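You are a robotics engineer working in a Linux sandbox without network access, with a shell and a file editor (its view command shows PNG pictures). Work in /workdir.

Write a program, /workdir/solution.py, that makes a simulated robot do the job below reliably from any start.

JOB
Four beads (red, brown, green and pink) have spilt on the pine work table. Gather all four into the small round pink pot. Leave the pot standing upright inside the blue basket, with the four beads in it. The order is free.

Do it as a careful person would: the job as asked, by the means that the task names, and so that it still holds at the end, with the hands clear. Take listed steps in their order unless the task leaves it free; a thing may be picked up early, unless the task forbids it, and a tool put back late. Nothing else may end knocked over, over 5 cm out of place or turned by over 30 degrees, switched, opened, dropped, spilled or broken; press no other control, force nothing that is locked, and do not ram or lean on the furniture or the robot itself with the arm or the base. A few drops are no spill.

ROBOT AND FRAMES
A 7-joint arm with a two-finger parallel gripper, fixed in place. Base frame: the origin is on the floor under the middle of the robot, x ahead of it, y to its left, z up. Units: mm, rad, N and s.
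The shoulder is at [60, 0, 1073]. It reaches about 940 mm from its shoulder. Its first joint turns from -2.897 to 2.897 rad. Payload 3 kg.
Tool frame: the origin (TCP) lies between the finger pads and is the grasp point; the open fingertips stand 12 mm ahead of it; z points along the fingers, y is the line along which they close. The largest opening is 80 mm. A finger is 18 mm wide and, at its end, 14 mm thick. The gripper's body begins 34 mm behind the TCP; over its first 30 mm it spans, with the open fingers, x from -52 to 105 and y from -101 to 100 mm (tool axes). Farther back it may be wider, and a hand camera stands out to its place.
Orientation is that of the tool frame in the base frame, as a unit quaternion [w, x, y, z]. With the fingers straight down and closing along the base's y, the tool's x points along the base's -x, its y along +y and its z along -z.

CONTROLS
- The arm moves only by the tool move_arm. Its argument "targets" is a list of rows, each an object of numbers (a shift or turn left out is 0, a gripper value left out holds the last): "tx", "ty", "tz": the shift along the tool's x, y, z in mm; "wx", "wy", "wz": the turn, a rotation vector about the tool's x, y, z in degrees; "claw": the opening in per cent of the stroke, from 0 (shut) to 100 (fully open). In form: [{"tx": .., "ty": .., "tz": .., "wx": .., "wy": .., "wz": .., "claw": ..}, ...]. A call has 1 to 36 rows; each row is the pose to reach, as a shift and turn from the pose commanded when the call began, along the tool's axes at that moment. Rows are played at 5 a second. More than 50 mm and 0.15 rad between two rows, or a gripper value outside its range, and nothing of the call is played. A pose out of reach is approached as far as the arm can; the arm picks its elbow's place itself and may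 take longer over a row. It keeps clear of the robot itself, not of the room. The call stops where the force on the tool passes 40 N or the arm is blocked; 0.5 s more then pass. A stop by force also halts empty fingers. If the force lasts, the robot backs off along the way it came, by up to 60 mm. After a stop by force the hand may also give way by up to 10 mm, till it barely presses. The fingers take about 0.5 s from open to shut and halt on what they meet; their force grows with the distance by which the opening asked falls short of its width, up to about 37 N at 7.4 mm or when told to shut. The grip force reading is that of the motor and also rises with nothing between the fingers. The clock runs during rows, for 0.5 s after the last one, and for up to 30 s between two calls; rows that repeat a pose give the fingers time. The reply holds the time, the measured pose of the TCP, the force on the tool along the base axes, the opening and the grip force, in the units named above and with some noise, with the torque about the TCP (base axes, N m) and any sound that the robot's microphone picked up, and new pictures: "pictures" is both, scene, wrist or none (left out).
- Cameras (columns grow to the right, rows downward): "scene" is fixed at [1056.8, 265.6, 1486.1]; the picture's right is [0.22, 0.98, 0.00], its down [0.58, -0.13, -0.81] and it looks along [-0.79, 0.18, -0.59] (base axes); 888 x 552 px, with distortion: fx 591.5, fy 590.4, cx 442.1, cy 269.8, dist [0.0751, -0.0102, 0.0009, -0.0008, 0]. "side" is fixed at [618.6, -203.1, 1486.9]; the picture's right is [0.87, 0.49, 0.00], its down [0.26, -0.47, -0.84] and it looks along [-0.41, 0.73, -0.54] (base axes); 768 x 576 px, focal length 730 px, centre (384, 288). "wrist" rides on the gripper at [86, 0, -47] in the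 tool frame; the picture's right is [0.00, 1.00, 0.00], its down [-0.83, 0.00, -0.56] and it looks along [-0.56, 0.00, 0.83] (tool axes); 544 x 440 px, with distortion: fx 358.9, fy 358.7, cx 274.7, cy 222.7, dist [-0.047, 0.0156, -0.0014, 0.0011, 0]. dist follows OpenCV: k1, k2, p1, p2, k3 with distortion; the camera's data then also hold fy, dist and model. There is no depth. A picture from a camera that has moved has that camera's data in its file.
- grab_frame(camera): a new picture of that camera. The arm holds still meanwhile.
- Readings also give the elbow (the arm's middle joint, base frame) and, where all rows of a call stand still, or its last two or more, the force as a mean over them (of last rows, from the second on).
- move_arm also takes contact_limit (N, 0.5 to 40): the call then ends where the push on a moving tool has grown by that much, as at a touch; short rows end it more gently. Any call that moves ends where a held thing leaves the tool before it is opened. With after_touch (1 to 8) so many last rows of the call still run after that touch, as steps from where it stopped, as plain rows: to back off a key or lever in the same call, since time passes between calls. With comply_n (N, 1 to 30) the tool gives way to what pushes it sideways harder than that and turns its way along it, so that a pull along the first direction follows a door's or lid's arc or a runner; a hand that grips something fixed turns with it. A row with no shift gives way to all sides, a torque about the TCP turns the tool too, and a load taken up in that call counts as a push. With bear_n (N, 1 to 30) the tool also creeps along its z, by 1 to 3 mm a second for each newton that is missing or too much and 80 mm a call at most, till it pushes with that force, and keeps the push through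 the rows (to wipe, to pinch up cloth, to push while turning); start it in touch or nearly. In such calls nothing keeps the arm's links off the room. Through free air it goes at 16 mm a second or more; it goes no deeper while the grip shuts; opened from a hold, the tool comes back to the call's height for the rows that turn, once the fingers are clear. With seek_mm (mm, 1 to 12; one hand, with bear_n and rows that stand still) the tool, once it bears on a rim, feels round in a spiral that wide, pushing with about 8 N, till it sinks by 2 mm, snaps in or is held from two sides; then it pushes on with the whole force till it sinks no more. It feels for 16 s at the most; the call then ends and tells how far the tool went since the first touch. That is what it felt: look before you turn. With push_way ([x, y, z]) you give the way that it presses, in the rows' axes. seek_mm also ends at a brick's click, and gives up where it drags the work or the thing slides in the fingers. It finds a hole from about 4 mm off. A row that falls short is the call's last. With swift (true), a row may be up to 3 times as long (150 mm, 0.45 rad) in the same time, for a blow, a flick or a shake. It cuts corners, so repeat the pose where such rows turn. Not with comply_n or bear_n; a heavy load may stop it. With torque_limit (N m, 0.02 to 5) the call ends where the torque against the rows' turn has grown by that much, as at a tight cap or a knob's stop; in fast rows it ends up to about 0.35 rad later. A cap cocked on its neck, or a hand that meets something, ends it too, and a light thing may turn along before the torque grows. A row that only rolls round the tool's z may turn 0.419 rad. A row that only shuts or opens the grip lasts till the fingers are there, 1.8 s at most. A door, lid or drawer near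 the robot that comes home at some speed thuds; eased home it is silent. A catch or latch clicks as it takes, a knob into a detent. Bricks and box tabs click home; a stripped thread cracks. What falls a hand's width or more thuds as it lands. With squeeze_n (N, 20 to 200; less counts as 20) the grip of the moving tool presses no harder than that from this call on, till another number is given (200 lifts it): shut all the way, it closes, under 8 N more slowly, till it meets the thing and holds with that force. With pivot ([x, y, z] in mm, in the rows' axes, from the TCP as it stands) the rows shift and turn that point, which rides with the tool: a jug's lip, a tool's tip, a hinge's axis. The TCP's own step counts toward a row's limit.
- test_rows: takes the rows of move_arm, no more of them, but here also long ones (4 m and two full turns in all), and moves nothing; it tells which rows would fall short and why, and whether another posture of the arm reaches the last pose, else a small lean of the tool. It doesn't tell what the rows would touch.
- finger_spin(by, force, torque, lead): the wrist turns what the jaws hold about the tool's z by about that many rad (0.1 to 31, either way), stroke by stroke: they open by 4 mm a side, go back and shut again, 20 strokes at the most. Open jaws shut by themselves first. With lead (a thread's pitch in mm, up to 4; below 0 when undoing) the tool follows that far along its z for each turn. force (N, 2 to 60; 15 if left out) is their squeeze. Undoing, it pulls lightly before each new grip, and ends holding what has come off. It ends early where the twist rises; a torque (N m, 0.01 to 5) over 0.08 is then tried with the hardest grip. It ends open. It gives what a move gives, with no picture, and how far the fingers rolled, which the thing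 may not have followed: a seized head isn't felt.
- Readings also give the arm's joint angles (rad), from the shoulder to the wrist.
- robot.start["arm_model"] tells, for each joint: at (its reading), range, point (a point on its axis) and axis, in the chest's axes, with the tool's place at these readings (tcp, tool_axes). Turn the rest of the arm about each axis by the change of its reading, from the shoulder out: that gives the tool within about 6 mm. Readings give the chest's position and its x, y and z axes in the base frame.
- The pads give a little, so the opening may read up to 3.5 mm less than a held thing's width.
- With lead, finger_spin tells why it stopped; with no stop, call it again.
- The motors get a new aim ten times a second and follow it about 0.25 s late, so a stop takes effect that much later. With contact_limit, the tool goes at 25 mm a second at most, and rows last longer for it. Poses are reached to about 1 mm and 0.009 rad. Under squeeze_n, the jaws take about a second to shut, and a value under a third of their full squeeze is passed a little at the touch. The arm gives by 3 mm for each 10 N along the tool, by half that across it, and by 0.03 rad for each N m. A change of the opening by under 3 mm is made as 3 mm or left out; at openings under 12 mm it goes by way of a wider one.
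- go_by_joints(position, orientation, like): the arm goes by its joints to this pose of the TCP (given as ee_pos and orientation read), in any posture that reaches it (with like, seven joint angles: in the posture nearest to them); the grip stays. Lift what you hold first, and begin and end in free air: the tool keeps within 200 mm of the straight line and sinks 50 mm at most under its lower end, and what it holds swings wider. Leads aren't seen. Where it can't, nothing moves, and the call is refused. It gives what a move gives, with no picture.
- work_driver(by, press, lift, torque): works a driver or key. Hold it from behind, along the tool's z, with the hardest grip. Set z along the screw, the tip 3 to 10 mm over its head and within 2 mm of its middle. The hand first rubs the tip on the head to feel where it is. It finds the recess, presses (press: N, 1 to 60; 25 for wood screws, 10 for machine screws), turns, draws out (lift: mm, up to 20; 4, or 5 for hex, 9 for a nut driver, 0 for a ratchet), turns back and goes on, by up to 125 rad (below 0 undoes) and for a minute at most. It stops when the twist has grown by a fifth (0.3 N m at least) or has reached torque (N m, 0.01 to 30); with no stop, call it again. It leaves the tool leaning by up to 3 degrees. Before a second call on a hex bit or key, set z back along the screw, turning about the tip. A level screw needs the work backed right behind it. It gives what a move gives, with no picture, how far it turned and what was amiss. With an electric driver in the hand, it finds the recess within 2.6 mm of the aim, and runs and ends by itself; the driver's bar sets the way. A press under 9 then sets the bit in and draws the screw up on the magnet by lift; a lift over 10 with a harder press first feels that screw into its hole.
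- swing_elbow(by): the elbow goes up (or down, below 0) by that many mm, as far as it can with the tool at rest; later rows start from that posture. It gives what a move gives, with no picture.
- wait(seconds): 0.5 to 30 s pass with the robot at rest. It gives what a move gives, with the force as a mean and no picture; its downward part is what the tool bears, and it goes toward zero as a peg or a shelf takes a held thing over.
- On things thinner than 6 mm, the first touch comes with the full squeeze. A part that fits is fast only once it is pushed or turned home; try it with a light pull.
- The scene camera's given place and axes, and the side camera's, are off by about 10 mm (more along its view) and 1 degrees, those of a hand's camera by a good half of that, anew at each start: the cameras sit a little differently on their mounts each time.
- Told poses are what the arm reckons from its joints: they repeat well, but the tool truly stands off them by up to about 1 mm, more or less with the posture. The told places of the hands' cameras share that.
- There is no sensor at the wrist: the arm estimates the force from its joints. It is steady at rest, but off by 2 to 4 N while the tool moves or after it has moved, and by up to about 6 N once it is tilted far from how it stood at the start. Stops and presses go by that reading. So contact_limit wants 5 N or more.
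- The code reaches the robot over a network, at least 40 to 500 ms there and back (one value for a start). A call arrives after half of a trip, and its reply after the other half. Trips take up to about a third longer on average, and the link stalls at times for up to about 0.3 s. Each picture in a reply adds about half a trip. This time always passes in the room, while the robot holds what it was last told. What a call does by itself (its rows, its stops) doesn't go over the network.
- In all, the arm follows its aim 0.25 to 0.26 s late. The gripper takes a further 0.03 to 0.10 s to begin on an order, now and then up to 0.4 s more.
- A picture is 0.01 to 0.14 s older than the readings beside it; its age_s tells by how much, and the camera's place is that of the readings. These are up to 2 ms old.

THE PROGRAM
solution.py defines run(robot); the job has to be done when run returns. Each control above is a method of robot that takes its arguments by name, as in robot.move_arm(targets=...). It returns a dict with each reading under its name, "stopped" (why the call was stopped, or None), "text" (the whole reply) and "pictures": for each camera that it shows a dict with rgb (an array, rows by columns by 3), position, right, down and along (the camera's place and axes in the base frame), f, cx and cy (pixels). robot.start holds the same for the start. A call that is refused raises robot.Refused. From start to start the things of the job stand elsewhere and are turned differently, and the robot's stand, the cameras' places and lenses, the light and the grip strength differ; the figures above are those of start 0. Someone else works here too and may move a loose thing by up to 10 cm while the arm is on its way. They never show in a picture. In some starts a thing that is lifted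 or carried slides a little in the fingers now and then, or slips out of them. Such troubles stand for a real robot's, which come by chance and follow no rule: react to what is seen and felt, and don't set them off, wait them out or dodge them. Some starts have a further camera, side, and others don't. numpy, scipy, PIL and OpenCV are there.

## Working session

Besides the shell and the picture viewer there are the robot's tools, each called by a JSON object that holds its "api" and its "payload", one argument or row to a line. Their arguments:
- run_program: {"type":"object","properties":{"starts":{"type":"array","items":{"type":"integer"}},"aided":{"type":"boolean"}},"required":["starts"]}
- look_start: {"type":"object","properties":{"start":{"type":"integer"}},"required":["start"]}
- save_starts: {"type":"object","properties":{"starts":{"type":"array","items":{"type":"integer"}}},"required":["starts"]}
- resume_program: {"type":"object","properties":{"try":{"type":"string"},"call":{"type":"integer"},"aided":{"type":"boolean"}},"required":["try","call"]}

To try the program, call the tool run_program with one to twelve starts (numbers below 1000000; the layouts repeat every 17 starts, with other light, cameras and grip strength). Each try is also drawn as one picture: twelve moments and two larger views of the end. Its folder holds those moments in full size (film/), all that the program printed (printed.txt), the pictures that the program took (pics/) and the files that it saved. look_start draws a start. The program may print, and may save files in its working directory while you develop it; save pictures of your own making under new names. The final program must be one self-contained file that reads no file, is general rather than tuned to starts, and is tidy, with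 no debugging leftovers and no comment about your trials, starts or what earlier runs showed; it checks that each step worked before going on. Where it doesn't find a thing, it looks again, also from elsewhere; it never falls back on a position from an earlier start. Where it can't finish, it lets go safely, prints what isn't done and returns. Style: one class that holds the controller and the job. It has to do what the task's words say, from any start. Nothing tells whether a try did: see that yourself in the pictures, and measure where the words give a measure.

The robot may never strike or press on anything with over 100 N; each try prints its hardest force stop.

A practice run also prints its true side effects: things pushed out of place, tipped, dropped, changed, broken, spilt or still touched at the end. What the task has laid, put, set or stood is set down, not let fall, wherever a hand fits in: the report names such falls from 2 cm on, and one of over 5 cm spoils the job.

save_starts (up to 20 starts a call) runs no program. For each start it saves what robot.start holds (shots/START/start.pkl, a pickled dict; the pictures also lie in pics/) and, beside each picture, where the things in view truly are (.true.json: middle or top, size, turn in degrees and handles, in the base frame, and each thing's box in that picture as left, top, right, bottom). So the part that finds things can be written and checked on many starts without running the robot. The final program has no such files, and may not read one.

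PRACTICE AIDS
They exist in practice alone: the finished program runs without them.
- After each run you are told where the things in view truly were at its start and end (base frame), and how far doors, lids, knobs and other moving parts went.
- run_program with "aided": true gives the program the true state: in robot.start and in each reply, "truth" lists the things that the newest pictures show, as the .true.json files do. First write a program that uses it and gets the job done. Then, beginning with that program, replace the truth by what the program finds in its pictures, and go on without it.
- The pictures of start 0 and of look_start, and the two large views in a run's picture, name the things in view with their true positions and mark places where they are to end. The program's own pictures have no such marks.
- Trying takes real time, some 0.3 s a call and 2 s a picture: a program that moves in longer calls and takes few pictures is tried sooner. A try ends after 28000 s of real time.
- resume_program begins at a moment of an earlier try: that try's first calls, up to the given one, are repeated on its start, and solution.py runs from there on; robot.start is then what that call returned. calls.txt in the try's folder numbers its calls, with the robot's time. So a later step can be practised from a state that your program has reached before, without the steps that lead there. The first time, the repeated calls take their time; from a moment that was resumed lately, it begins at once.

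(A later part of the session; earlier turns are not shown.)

{"api": "run_program", "payload": {
  "starts": [45,40,46,47,48,49,51,55,58,67]
}}

```text
start 45: the program ran to its end; ended at 347 s after 162 calls; force stops 0; side effects: none; picture: runs/013_start45/film.png
truly, at the start (base frame, mm): big bead middle [656.0, 418.0, 768.0], turned -110.0 degrees; bead pot middle [519.0, 376.0, 780.0], turned -24.0 degrees; big bead middle [489.0, 502.0, 768.0], turned -171.0 degrees; big bead middle [316.0, 347.0, 768.0], turned -162.0 degrees; big bead middle [331.0, 486.0, 768.0], turned -2.0 degrees; blue basket top [297.0, 828.0, 764.0], turned 144.0 degrees; card box middle [510.0, 580.0, 770.0], turned -52.0 degrees
truly, at the end (base frame, mm): big bead middle [294.0, 791.0, 776.0], turned -105.0 degrees; bead pot middle [279.0, 790.0, 784.0], turned -26.0 degrees; big bead middle [255.0, 780.0, 776.0], turned 154.0 degrees; big bead middle [274.0, 799.0, 776.0], turned -95.0 degrees; big bead middle [275.0, 778.0, 776.0], turned -83.0 degrees; blue basket top [300.0, 825.0, 764.0], turned 144.0 degrees; plastic basket middle [300.0, 825.0, 812.0], turned 144.0 degrees; cleaning bowl middle [-70.0, 902.0, 891.0], turned -90.0 degrees; small cable plug middle [507.0, 924.0, 763.0], turned 50.0 degrees; charging cable middle [508.0, 917.0, 762.0]; large cable plug middle [547.0, 867.0, 763.0], turned -5.0 degrees; card box middle [510.0, 580.0, 770.0], turned -52.0 degrees; bubble blower toy middle [631.0, 733.0, 776.0], turned 80.0 degrees; orange toy trigger middle [625.0, 713.0, 775.0], slid to -0.0 (shut 0.0, open 5.0)
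truly, parts that move: orange toy trigger slides from 0 (shut) to 5 (open) mm: -0 at the start, -0 to -0 on the way, -0 at the end; red stapler arm turns from 0 (shut) to 6 (open) degrees: -0 at the start, -0 to -0 on the way, -0 at the end; grey remote mode button slides from 0 (shut) to 2 (open) mm: -0 at the start, -0 to -0 on the way, -0 at the end
Done: the pot stands in the basket with all four beads.

start 40: the program ran to its end; ended at 368 s after 166 calls; force stops 0; side effects: none; picture: runs/013_start40/film.png
truly, at the start (base frame, mm): big bead middle [672.0, 459.0, 768.0], turned 40.0 degrees; bead pot middle [562.0, 372.0, 780.0], turned 133.0 degrees; big bead middle [359.0, 362.0, 768.0], turned -4.0 degrees; big bead middle [327.0, 499.0, 768.0], turned -66.0 degrees; big bead middle [458.0, 493.0, 768.0], turned 85.0 degrees
truly, at the end (base frame, mm): big bead middle [207.0, 955.0, 777.0], turned 145.0 degrees; bead pot middle [196.0, 930.0, 784.0], turned 168.0 degrees; big bead middle [206.0, 915.0, 777.0], turned -115.0 degrees; big bead middle [182.0, 930.0, 776.0], turned 157.0 degrees; big bead middle [210.0, 934.0, 776.0], turned 103.0 degrees; blue basket top [184.0, 893.0, 764.0], turned -31.0 degrees; plastic basket middle [184.0, 893.0, 812.0], turned -31.0 degrees; small cable plug middle [407.0, 974.0, 763.0], turned 50.0 degrees; charging cable middle [408.0, 967.0, 762.0]; card box middle [410.0, 630.0, 770.0], turned -52.0 degrees; large cable plug middle [447.0, 917.0, 763.0], turned -5.0 degrees; cleaning bowl middle [-170.0, 952.0, 891.0], turned -90.0 degrees; bubble blower toy middle [531.0, 783.0, 776.0], turned 80.0 degrees; orange toy trigger middle [525.0, 763.0, 775.0], slid to -0.0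 (shut 0.0, open 5.0)
truly, parts that move: orange toy trigger slides from 0 (shut) to 5 (open) mm: -0 at the start, -0 to -0 on the way, -0 at the end; red stapler arm turns from 0 (shut) to 6 (open) degrees: -0 at the start, -0 to -0 on the way, -0 at the end; grey remote mode button slides from 0 (shut) to 2 (open) mm: -0 at the start, -0 to -0 on the way, -0 at the end; grey remote swing button slides from 0 (shut) to 2 (open) mm: -0 at the start, -0 to -0 on the way, -0 at the end; grey remote power button slides from 0 (shut) to 2 (open) mm: -0 at the start, -0 to -0 on the way, -0 at the end; blue pencil case lid turns from 0 (shut) to 170 (open) degrees: -0 at the start, -0 to -0 on the way, -0 at the end
Done: the pot stands in the basket with all four beads.

start 46: the program ran to its end; ended at 371 s after 171 calls; force stops 0; side effects: none; picture: runs/013_start46/film.png
truly, at the start (base frame, mm): big bead middle [408.0, 466.0, 768.0], turned 12.0 degrees; bead pot middle [512.0, 435.0, 780.0], turned -4.0 degrees; big bead middle [742.0, 344.0, 768.0], turned 149.0 degrees; big bead middle [175.0, 493.0, 768.0], turned -76.0 degrees; big bead middle [227.0, 458.0, 768.0], turned 46.0 degrees; blue basket top [217.0, 893.0, 764.0], turned 179.0 degrees
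truly, at the end (base frame, mm): big bead middle [244.0, 866.0, 777.0], turned -38.0 degrees; bead pot middle [222.0, 851.0, 784.0], turned 27.0 degrees; big bead middle [239.0, 839.0, 776.0], turned -92.0 degrees; big bead middle [216.0, 826.0, 777.0], turned 171.0 degrees; big bead middle [212.0, 857.0, 776.0], turned 90.0 degrees; blue basket top [220.0, 892.0, 764.0], turned 177.0 degrees; plastic basket middle [220.0, 892.0, 812.0], turned 177.0 degrees; small cable plug middle [457.0, 924.0, 763.0], turned 50.0 degrees; charging cable middle [458.0, 917.0, 762.0]; cleaning bowl middle [-120.0, 902.0, 891.0], turned -90.0 degrees; large cable plug middle [497.0, 867.0, 763.0], turned -5.0 degrees; card box middle [460.0, 580.0, 770.0], turned -52.0 degrees; bubble blower toy middle [581.0, 733.0, 776.0], turned 80.0 degrees; orange toy trigger middle [575.0, 713.0, 775.0], slid to -0.0 (shut 0.0, open 5.0)
truly, parts that move: orange toy trigger slides from 0 (shut) to 5 (open) mm: -0 at the start, -0 to -0 on the way, -0 at the end; red stapler arm turns from 0 (shut) to 6 (open) degrees: -0 at the start, -0 to -0 on the way, -0 at the end; grey remote power button slides from 0 (shut) to 2 (open) mm: -0 at the start, -0 to -0 on the way, -0 at the end; grey remote mode button slides from 0 (shut) to 2 (open) mm: -0 at the start, -0 to -0 on the way, -0 at the end; grey remote swing button slides from 0 (shut) to 2 (open) mm: -0 at the start, -0 to -0 on the way, -0 at the end
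Setback: the brown bead is not under the hand.
Done: the pot stands in the basket with all four beads.

start 47: the program ran to its end; ended at 298 s after 127 calls; force stops 0; side effects: none; picture: runs/013_start47/film.png
truly, at the start (base frame, mm): big bead middle [686.0, 307.0, 768.0], turned -147.0 degrees; bead pot middle [562.0, 414.0, 780.0], turned 97.0 degrees; big bead middle [755.0, 435.0, 768.0], turned 29.0 degrees; big bead middle [310.0, 310.0, 768.0], turned -53.0 degrees; big bead middle [477.0, 312.0, 768.0], turned 32.0 degrees; blue basket top [279.0, 632.0, 764.0], turned -8.0 degrees; plastic basket middle [279.0, 632.0, 812.0], turned -8.0 degrees
truly, at the end (base frame, mm): big bead middle [287.0, 692.0, 777.0], turned -175.0 degrees; bead pot middle [288.0, 673.0, 784.0], turned 45.0 degrees; big bead middle [297.0, 663.0, 776.0], turned -32.0 degrees; big bead middle [277.0, 670.0, 776.0], turned 116.0 degrees; big bead middle [305.0, 681.0, 776.0], turned 8.0 degrees; blue basket top [279.0, 632.0, 764.0], turned -8.0 degrees; plastic basket middle [279.0, 632.0, 812.0], turned -8.0 degrees; card box middle [460.0, 580.0, 770.0], turned -52.0 degrees; bubble blower toy middle [581.0, 733.0, 776.0], turned 80.0 degrees; orange toy trigger middle [575.0, 713.0, 775.0], slid to -0.0 (shut 0.0, open 5.0); black charger middle [578.0, 573.0, 771.0], turned -70.0 degrees; large cable plug middle [497.0, 867.0, 763.0], turned -5.0 degrees; charging cable middle [458.0, 917.0, 762.0]; small cable plug middle [457.0, 924.0, 763.0], turned 50.0 degrees; ballpoint pen middle [658.0, 588.0, 764.0], turned -40.0 degrees; ballpoint pen middle [690.0, 710.0, 764.0], turned -97.0 degrees
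truly, parts that move: orange toy trigger slides from 0 (shut) to 5 (open) mm: -0 at the start, -0 to -0 on the way, -0 at the end; red stapler arm turns from 0 (shut) to 6 (open) degrees: -0 at the start, -0 to -0 on the way, -0 at the end; grey remote mode button slides from 0 (shut) to 2 (open) mm: -0 at the start, -0 to -0 on the way, -0 at the end; grey remote swing button slides from 0 (shut) to 2 (open) mm: -0 at the start, -0 to -0 on the way, -0 at the end; grey remote timer button slides from 0 (shut) to 2 (open) mm: -0 at the start, -0 to -0 on the way, -0 at the end
Done: the pot stands in the basket with all four beads.

start 48: the program ran to its end; ended at 267 s after 129 calls; force stops 0; side effects: none; picture: runs/013_start48/film.png
truly, at the start (base frame, mm): big bead middle [432.0, 326.0, 768.0], turned 171.0 degrees; bead pot middle [601.0, 326.0, 780.0], turned 90.0 degrees; big bead middle [680.0, 274.0, 768.0], turned -69.0 degrees; big bead middle [510.0, 278.0, 768.0], turned -123.0 degrees; big bead middle [195.0, 264.0, 768.0], turned 18.0 degrees; blue basket top [202.0, 705.0, 764.0], turned -8.0 degrees
truly, at the end (base frame, mm): big bead middle [186.0, 683.0, 777.0], turned -136.0 degrees; bead pot middle [204.0, 662.0, 784.0], turned 92.0 degrees; big bead middle [203.0, 649.0, 776.0], turned 81.0 degrees; big bead middle [215.0, 668.0, 776.0], turned 174.0 degrees; big bead middle [189.0, 662.0, 776.0], turned -54.0 degrees; blue basket top [202.0, 705.0, 764.0], turned -8.0 degrees; plastic basket middle [202.0, 705.0, 812.0], turned -8.0 degrees; card box middle [460.0, 580.0, 770.0], turned -52.0 degrees; cleaning bowl middle [-120.0, 902.0, 891.0], turned -90.0 degrees
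truly, parts that move: orange toy trigger slides from 0 (shut) to 5 (open) mm: -0 at the start, -0 to -0 on the way, -0 at the end; red stapler arm turns from 0 (shut) to 6 (open) degrees: -0 at the start, -0 to -0 on the way, -0 at the end; grey remote swing button slides from 0 (shut) to 2 (open) mm: -0 at the start, -0 to -0 on the way, -0 at the end; grey remote mode button slides from 0 (shut) to 2 (open) mm: -0 at the start, -0 to -0 on the way, -0 at the end
Done: the pot stands in the basket with all four beads.

start 49: the program ran to its end; ended at 354 s after 167 calls; force stops 0; side effects: none; picture: runs/013_start49/film.png
truly, at the start (base frame, mm): big bead middle [573.0, 371.0, 768.0], turned 126.0 degrees; bead pot middle [195.0, 434.0, 780.0], turned -127.0 degrees; big bead middle [458.0, 300.0, 768.0], turned -3.0 degrees; big bead middle [495.0, 275.0, 768.0], turned 154.0 degrees; big bead middle [331.0, 340.0, 768.0], turned 148.0 degrees; blue basket top [178.0, 749.0, 764.0], turned -56.0 degrees
truly, at the end (base frame, mm): big bead middle [151.0, 751.0, 777.0], turned -10.0 degrees; bead pot middle [147.0, 723.0, 784.0], turned 128.0 degrees; big bead middle [137.0, 714.0, 776.0], turned 83.0 degrees; big bead middle [157.0, 721.0, 776.0], turned 36.0 degrees; big bead middle [137.0, 734.0, 776.0], turned 24.0 degrees; blue basket top [178.0, 753.0, 764.0], turned -56.0 degrees; plastic basket middle [178.0, 753.0, 812.0], turned -56.0 degrees; cleaning bowl middle [-170.0, 902.0, 891.0], turned -90.0 degrees; card box middle [410.0, 580.0, 770.0], turned -52.0 degrees; small cable plug middle [407.0, 924.0, 763.0], turned 50.0 degrees; charging cable middle [408.0, 917.0, 762.0]; large cable plug middle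 [447.0, 867.0, 763.0], turned -5.0 degrees
truly, parts that move: orange toy trigger slides from 0 (shut) to 5 (open) mm: -0 at the start, -0 to -0 on the way, -0 at the end; red stapler arm turns from 0 (shut) to 6 (open) degrees: -0 at the start, -0 to -0 on the way, -0 at the end; grey remote swing button slides from 0 (shut) to 2 (open) mm: -0 at the start, -0 to -0 on the way, -0 at the end; grey remote mode button slides from 0 (shut) to 2 (open) mm: -0 at the start, -0 to -0 on the way, -0 at the end
Setback: the pink bead is not under the hand.
Done: the pot stands in the basket with all four beads.

start 51: the program ran to its end; ended at 416 s after 194 calls; force stops 0; side effects: none; picture: runs/013_start51/film.png
truly, at the start (base frame, mm): big bead middle [392.0, 363.0, 768.0], turned 20.0 degrees; bead pot middle [233.0, 494.0, 780.0], turned -36.0 degrees; big bead middle [631.0, 569.0, 768.0], turned 14.0 degrees; big bead middle [136.0, 509.0, 768.0], turned -140.0 degrees; big bead middle [188.0, 362.0, 768.0], turned -166.0 degrees; blue basket top [42.0, 873.0, 764.0], turned 0.0 degrees
truly, at the end (base frame, mm): big bead middle [54.0, 938.0, 777.0], turned 172.0 degrees; bead pot middle [50.0, 912.0, 784.0], turned 110.0 degrees; big bead middle [71.0, 921.0, 776.0], turned -172.0 degrees; big bead middle [69.0, 894.0, 777.0], turned 54.0 degrees; big bead middle [41.0, 907.0, 776.0], turned 129.0 degrees; blue basket top [45.0, 871.0, 764.0], turned 0.0 degrees; plastic basket middle [45.0, 871.0, 812.0], turned 0.0 degrees; small cable plug middle [257.0, 1024.0, 763.0], turned 50.0 degrees; charging cable middle [258.0, 1017.0, 762.0]; large cable plug middle [297.0, 967.0, 763.0], turned -5.0 degrees; card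 box middle [260.0, 680.0, 770.0], turned -52.0 degrees; bubble blower toy middle [381.0, 833.0, 776.0], turned 80.0 degrees; orange toy trigger middle [375.0, 813.0, 775.0], slid to -0.0 (shut 0.0, open 5.0); cleaning bowl middle [-320.0, 1002.0, 891.0], turned -90.0 degrees
truly, parts that move: orange toy trigger slides from 0 (shut) to 5 (open) mm: -0 at the start, -0 to -0 on the way, -0 at the end; grey remote mode button slides from 0 (shut) to 2 (open) mm: -0 at the start, -0 to -0 on the way, -0 at the end; grey remote swing button slides from 0 (shut) to 2 (open) mm: -0 at the start, -0 to -0 on the way, -0 at the end; red stapler arm turns from 0 (shut) to 6 (open) degrees: -0 at the start, -0 to 1.5 on the way, -0 at the end; grey remote timer button slides from 0 (shut) to 2 (open) mm: -0 at the start, -0 to -0 on the way, -0 at the end; grey remote fan button slides from 0 (shut) to 2 (open) mm: -0 at the start, -0 to -0 on the way, -0 at the end
Setback: the hand met something on its way down to the brown bead.
Setback: the hand met something on its way down to the brown bead.
Setback: the hand met something on its way down to the brown bead.
Done: the pot stands in the basket with all four beads.

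start 55: the program ran to its end; ended at 306 s after 131 calls; force stops 0; side effects: none; picture: runs/013_start55/film.png
truly, at the start (base frame, mm): big bead middle [870.0, 318.0, 768.0], turned -156.0 degrees; bead pot middle [713.0, 349.0, 780.0], turned -5.0 degrees; big bead middle [529.0, 286.0, 768.0], turned -120.0 degrees; big bead middle [613.0, 388.0, 768.0], turned 135.0 degrees; big bead middle [288.0, 296.0, 768.0], turned -72.0 degrees; blue basket top [286.0, 781.0, 764.0], turned 15.0 degrees
truly, at the end (base frame, mm): big bead middle [259.0, 802.0, 776.0], turned -105.0 degrees; bead pot middle [270.0, 819.0, 784.0], turned 22.0 degrees; big bead middle [274.0, 829.0, 776.0], turned -88.0 degrees; big bead middle [256.0, 823.0, 776.0], turned 83.0 degrees; big bead middle [278.0, 811.0, 776.0], turned 127.0 degrees; blue basket top [286.0, 781.0, 764.0], turned 15.0 degrees; plastic basket middle [286.0, 781.0, 812.0], turned 15.0 degrees; cleaning bowl middle [-70.0, 902.0, 891.0], turned -90.0 degrees; small cable plug middle [507.0, 924.0, 763.0], turned 50.0 degrees; charging cable middle [508.0, 917.0, 762.0]; large cable plug middle [547.0, 867.0, 763.0], turned -5.0 degrees; card box middle [510.0, 580.0, 770.0], turned -52.0 degrees
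truly, parts that move: orange toy trigger slides from 0 (shut) to 5 (open) mm: -0 at the start, -0 to -0 on the way, -0 at the end; red stapler arm turns from 0 (shut) to 6 (open) degrees: -0 at the start, -0 to -0 on the way, -0 at the end; grey remote swing button slides from 0 (shut) to 2 (open) mm: -0 at the start, -0 to -0 on the way, -0 at the end; grey remote mode button slides from 0 (shut) to 2 (open) mm: -0 at the start, -0 to -0 on the way, -0 at the end
Done: the pot stands in the basket with all four beads.

start 58: the program ran to its end; ended at 551 s after 262 calls; force stops 0; side effects: none; picture: runs/013_start58/film.png
truly, at the start (base frame, mm): big bead middle [607.0, 435.0, 768.0], turned -108.0 degrees; bead pot middle [747.0, 442.0, 780.0], turned 139.0 degrees; big bead middle [696.0, 329.0, 768.0], turned 29.0 degrees; big bead middle [614.0, 312.0, 768.0], turned -34.0 degrees; big bead middle [305.0, 333.0, 768.0], turned -5.0 degrees
truly, at the end (base frame, mm): big bead middle [357.0, 903.0, 777.0], turned -54.0 degrees; bead pot middle [337.0, 886.0, 784.0], turned 144.0 degrees; big bead middle [347.0, 884.0, 776.0], turned 19.0 degrees; big bead middle [332.0, 896.0, 777.0], turned -113.0 degrees; big bead middle [325.0, 875.0, 776.0], turned -16.0 degrees; blue basket top [344.0, 848.0, 764.0], turned 1.0 degrees; plastic basket middle [344.0, 848.0, 812.0], turned 1.0 degrees; small cable plug middle [507.0, 924.0, 763.0], turned 50.0 degrees; charging cable middle [508.0, 917.0, 762.0]; large cable plug middle [547.0, 867.0, 763.0], turned -5.0 degrees; bubble blower toy middle [631.0, 733.0, 776.0], turned 80.0 degrees; card box middle [510.0, 580.0, 770.0], turned -52.0 degrees; orange toy trigger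 middle [625.0, 713.0, 775.0], slid to -0.0 (shut 0.0, open 5.0); cleaning bowl middle [-70.0, 902.0, 891.0], turned -90.0 degrees
truly, parts that move: orange toy trigger slides from 0 (shut) to 5 (open) mm: -0 at the start, -0 to -0 on the way, -0 at the end; red stapler arm turns from 0 (shut) to 6 (open) degrees: -0 at the start, -0 to -0 on the way, -0 at the end; grey remote swing button slides from 0 (shut) to 2 (open) mm: -0 at the start, -0 to -0 on the way, -0 at the end; grey remote mode button slides from 0 (shut) to 2 (open) mm: -0 at the start, -0 to -0 on the way, -0 at the end; grey remote power button slides from 0 (shut) to 2 (open) mm: -0 at the start, -0 to -0 on the way, -0 at the end; blue pencil case lid turns from 0 (shut) to 170 (open) degrees: -0 at the start, -0 to -0 on the way, -0 at the end
Setback: the fingers missed the green bead.
Setback: the green bead would not go down into the pot.
Setback: the green bead would not go down into the pot.
Done: the pot stands in the basket with all four beads.

start 67: the program ran to its end; ended at 298 s after 130 calls; force stops 0; side effects: none; picture: runs/013_start67/film.png
truly, at the start (base frame, mm): big bead middle [751.0, 469.0, 768.0], turned -155.0 degrees; bead pot middle [422.0, 442.0, 780.0], turned -48.0 degrees; big bead middle [518.0, 306.0, 768.0], turned 8.0 degrees; big bead middle [262.0, 481.0, 768.0], turned 8.0 degrees; big bead middle [235.0, 323.0, 768.0], turned -144.0 degrees; blue basket top [247.0, 675.0, 764.0], turned 7.0 degrees; plastic basket middle [247.0, 675.0, 812.0], turned 7.0 degrees; card box middle [460.0, 580.0, 770.0], turned -52.0 degrees; black charger middle [578.0, 573.0, 771.0], turned -70.0 degrees
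truly, at the end (base frame, mm): big bead middle [226.0, 704.0, 776.0], turned -122.0 degrees; bead pot middle [237.0, 717.0, 784.0], turned -43.0 degrees; big bead middle [258.0, 735.0, 777.0], turned 145.0 degrees; big bead middle [244.0, 721.0, 776.0], turned 104.0 degrees; big bead middle [225.0, 724.0, 776.0], turned -171.0 degrees; blue basket top [246.0, 675.0, 764.0], turned 6.0 degrees; plastic basket middle [246.0, 675.0, 812.0], turned 6.0 degrees; card box middle [460.0, 580.0, 770.0], turned -52.0 degrees; cleaning bowl middle [-120.0, 902.0, 891.0], turned -90.0 degrees; small cable plug middle [457.0, 924.0, 763.0], turned 50.0 degrees; charging cable middle [458.0, 917.0, 762.0]; large cable plug middle [497.0, 867.0, 763.0], turned -5.0 degrees; bubble blower toy middle [581.0, 733.0, 776.0], turned 80.0 degrees; orange toy trigger middle [575.0, 713.0, 775.0], slid to -0.0 (shut 0.0, open 5.0)
truly, parts that move: orange toy trigger slides from 0 (shut) to 5 (open) mm: -0 at the start, -0 to -0 on the way, -0 at the end; red stapler arm turns from 0 (shut) to 6 (open) degrees: -0 at the start, -0 to -0 on the way, -0 at the end; grey remote swing button slides from 0 (shut) to 2 (open) mm: -0 at the start, -0 to -0 on the way, -0 at the end; grey remote mode button slides from 0 (shut) to 2 (open) mm: -0 at the start, -0 to -0 on the way, -0 at the end; grey remote timer button slides from 0 (shut) to 2 (open) mm: -0 at the start, -0 to -0 on the way, -0 at the end
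Done: the pot stands in the basket with all four beads.
```

```bash
cd /workdir; for s in 51 58; do echo == $s; grep -v calibrate runs/013_start$s/trace.txt | cut -c1-200 | head -32; done; grep -h "STOP\|SOUND\|SHORT\|test:" runs/013_start{45,40,46,47,48,49,55,67}/trace.txt | cut -c1-160
```

```text
== 51
  [27] surveyed 10 [ 41.  877.  759.7  -0.4]
  [42 t=110.8] take red [391.7 364.6 773.4  90.1   0.2   0.3] 17.3 [392.3 364.7 759.7   0. ]
  [48] let_go [237.7 486.1 783.6 120.2   0.2  12.2]
  [51] in pot [232.8 494.4 759.7   0. ] {'red': array([ 13.2, -23.5])}
   STOP call 62 [654.3, 629.5, 810.7] 30.2 stopped in row 7: the force on the tool changed by as much as was asked; the commanded pose now lies on the ro
Setback: the hand met something on its way down to the brown bead.
  [63] let_go [654.5 629.4 812.2  44.8   0.4 -25.5]
  [73 t=172.2] take green [136.6 509.5 773.7  29.9   0.1  -0.1] 17.6 [136.3 509.5 759.7   0. ]
  [79] let_go [223.9 494.6 782.4  -0.3  -0.2  12.1]
  [82] in pot [232.8 494.5 759.7   0. ] {'red': array([ 13.5, -24.1]), 'green': array([-26.7,   3.7])}
  [92 t=208.0] take pink [188.  362.2 773.7  90.4  -0.2   0.1] 17.3 [188.1 362.3 759.7   0. ]
  [99] let_go [ 237.3  503.1  784.6 -120.    -0.     5.7]
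  [102] in pot [232.3 494.8 759.7   0. ] {'red': array([ 13.5, -23.9]), 'pink': array([ 6. , 10.2]), 'green': array([-26.9,   3.6])}
   STOP call 109 [653.7, 626.6, 804.1] 30.2 stopped in row 8: the force on the tool changed by as much as was asked; the commanded pose now lies on the ro
Setback: the hand met something on its way down to the brown bead.
  [110] let_go [ 654.   626.9  806.3 -135.3   -1.1   33.1]
   STOP call 118 [651.6, 627.0, 802.1] 30.2 stopped in row 7: the force on the tool changed by as much as was asked; the commanded pose now lies on the ro
Setback: the hand met something on its way down to the brown bead.
  [119] let_go [ 651.7  627.4  803.3 -165.    -0.1   32.1]
  [129 t=272.1] take brown [ 652.4  626.9  776.3 -135.1    0.1   32. ] 17.6 [651.7 626.7 759.7   0. ]
  [136] let_go [ 226.6  486.8  794.4 -105.    -0.1   -0.2]
  [139] in pot [232.2 494.6 759.7   0. ] {'red': array([ 13.4, -23.8]), 'brown': array([ -9.1, -19.4]), 'pink': array([5.6, 9.9]), 'green': array([-27. ,   3.5])}
  basket [ 40.9 871.6 759.7   0.1] -> [ 63.3 794.8 759.7   0.1]
  [148 t=314.7] take basket [  41.5  738.4  858.8 -179.8  -10.6   -0.3] 4.0 [ 40.9 871.6 759.7   0.1]
  [150] let_go [  63.3  661.6  857.8 -179.7  -11.4    0.3]
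  [157] in pot [232.6 494.9 759.7   0. ] {'red': array([ 13.2, -23.6]), 'brown': array([ -9.1, -19.5]), 'pink': array([5.8, 9.7]), 'green': array([-27. ,   3.6])}
  [164 t=343.2] take pot [ 213.7  531.1  789.4 -150.     5.4   20.3] 4.7 [232.5 494.9 759.7   0. ]
  [173] let_go [ 62.5 795.1 792.7  -8.4   5.2  20.6]
  [177] in pot [ 67.6 835.4 763.7   0. ] {'red': array([ 4.5, 24.7]), 'brown': array([20.5,  7.9]), 'pink': array([-8.3, -7. ]), 'green': array([ 20.2, -18.1])}
  [185 t=395.4] take basket [ 60.  659.3 859.  179.6 -10.6   0.3] 4.0 [ 61.6 792.7 759.7  -0.7]
  [187] let_go [ 41.2 738.5 859.  179.9 -10.9   0.1]
  [192] in pot [ 49.1 912.9 763.7   0. ] {'red': array([ 4.5, 24.8]), 'brown': array([21. ,  8.1]), 'pink': array([-8.2, -6.9]), 'green': array([ 20.3, -18.1])}
== 58
  [25] surveyed 9 [344.9 852.8 760.3   1.7]
  [38 t=107.3] take red [ 608.5  434.3  774.3 -135.    -0.    -0.1] 17.1 [608.2 434.6 760.3   0. ]
  [44] let_go [ 757.1  446.1  784.  -150.     0.1   11.9]
  [47] in pot [747.9 442.  760.3   0. ] {'red': array([24.6, 13.8])}
  [56 t=139.7] take brown [ 697.2  329.1  774.6 -150.1    0.3    0.2] 18.0 [697.2 328.7 760.3   0. ]
  [62] let_go [ 751.9  445.4  783.9 -150.    -0.5   11.8]
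  [65] in pot [748.1 441.9 760.3   0. ] {'brown': array([4.9, 2.3]), 'red': array([24.6, 14. ])}
Setback: the fingers missed the green bead.
  [76] let_go [ 615.5  311.3  774.  -150.    -0.2   -0.4]
  [86 t=196.7] take pink [ 305.9  332.9  774.4 -119.8   -0.     0.2] 17.1 [306.1 333.2 760.3   0. ]
  [93] let_go [ 733.2  434.1  799.3 -150.3    0.    11.7]
  [96] in pot [748.2 442.  760.3   0. ] {'brown': array([4.4, 1.8]), 'red': array([24.7, 13.9]), 'pink': array([-11. ,  -6.7])}
  [109 t=240.0] take green [ 518.8  307.5  774.4 -149.8    0.2    0.3] 17.1 [519.4 307.6 760.3   0. ]
Setback: the green bead would not go down into the pot.
   STOP call 143 [519.3, 368.4, 778.7] 16.8 stopped in row 13: the force on the tool changed by as much as was asked; the commanded pose now lies on the r
  [144] let_go [ 518.4  367.9  778.8 -149.9   -0.2    0.5]
  [154 t=324.4] take green [ 518.4  366.7  774.4 -135.1    0.3   -0.1] 17.7 [518.7 366.9 760.3   0. ]
Setback: the green bead would not go down into the pot.
  [190] let_go [ 518.1  367.   774.4 -134.9    0.5   -0.2]
  [200 t=411.1] take green [ 519.7  365.3  773.9 -134.9    0.1   -0. ] 17.1 [519.5 365.8 760.3   0. ]
  [206] let_go [736.1 447.5 797.3 149.7  -0.1  18. ]
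  [209] in pot [747.9 441.6 760.3   0. ] {'brown': array([4.9, 2. ]), 'red': array([24.7, 13.9]), 'pink': array([-10.8,  -7.2]), 'green': array([-19.5,  21.5])}
  basket [343.5 848.2 760.3   1.3] -> [337.4 748.4 760.3   1.3]
  [217 t=448.2] take basket [ 346.5  714.6  859.3 -178.9  -10.9   -0.4] 3.8 [343.5 848.2 760.3   1.3]
  [219] let_go [ 341.3  616.4  858.6 -178.4  -10.8    0.2]
  [226] in pot [747.9 441.7 760.3   0. ] {'brown': array([4.8, 1.9]), 'red': array([24.8, 14. ]), 'pink': array([-10.8,  -7.4]), 'green': array([-19.5,  21.5])}
  [233 t=481.2] take pot [750.3 401.1 790.1 179.8  -4.8  19.9] 4.1 [748.  441.4 760.3   0. ]
  [242] let_go [ 343.6  748.5  793.3 -171.2   -4.9   19.9]
  [245] in pot [338.1 788.5 764.3   0. ] {'brown': array([10.3, -2.1]), 'red': array([20.5, 15.7]), 'pink': array([-12.3, -12.2]), 'green': array([-4.6,  8.7])}
  [253 t=527.7] take basket [ 346.   614.4  859.2 -179.3  -10.7    0.3] 3.8 [344.1 747.7 760.3   1. ]
  [255] let_go [ 346.4  715.5  859.8 -178.6  -11.    -0.3]
  [260] in pot [338.1 885.5 764.3   0. ] {'brown': array([10.1, -2. ]), 'red': array([20.5, 16.5]), 'pink': array([-12.3, -11.8]), 'green': array([-4.4,  8.9])}
```

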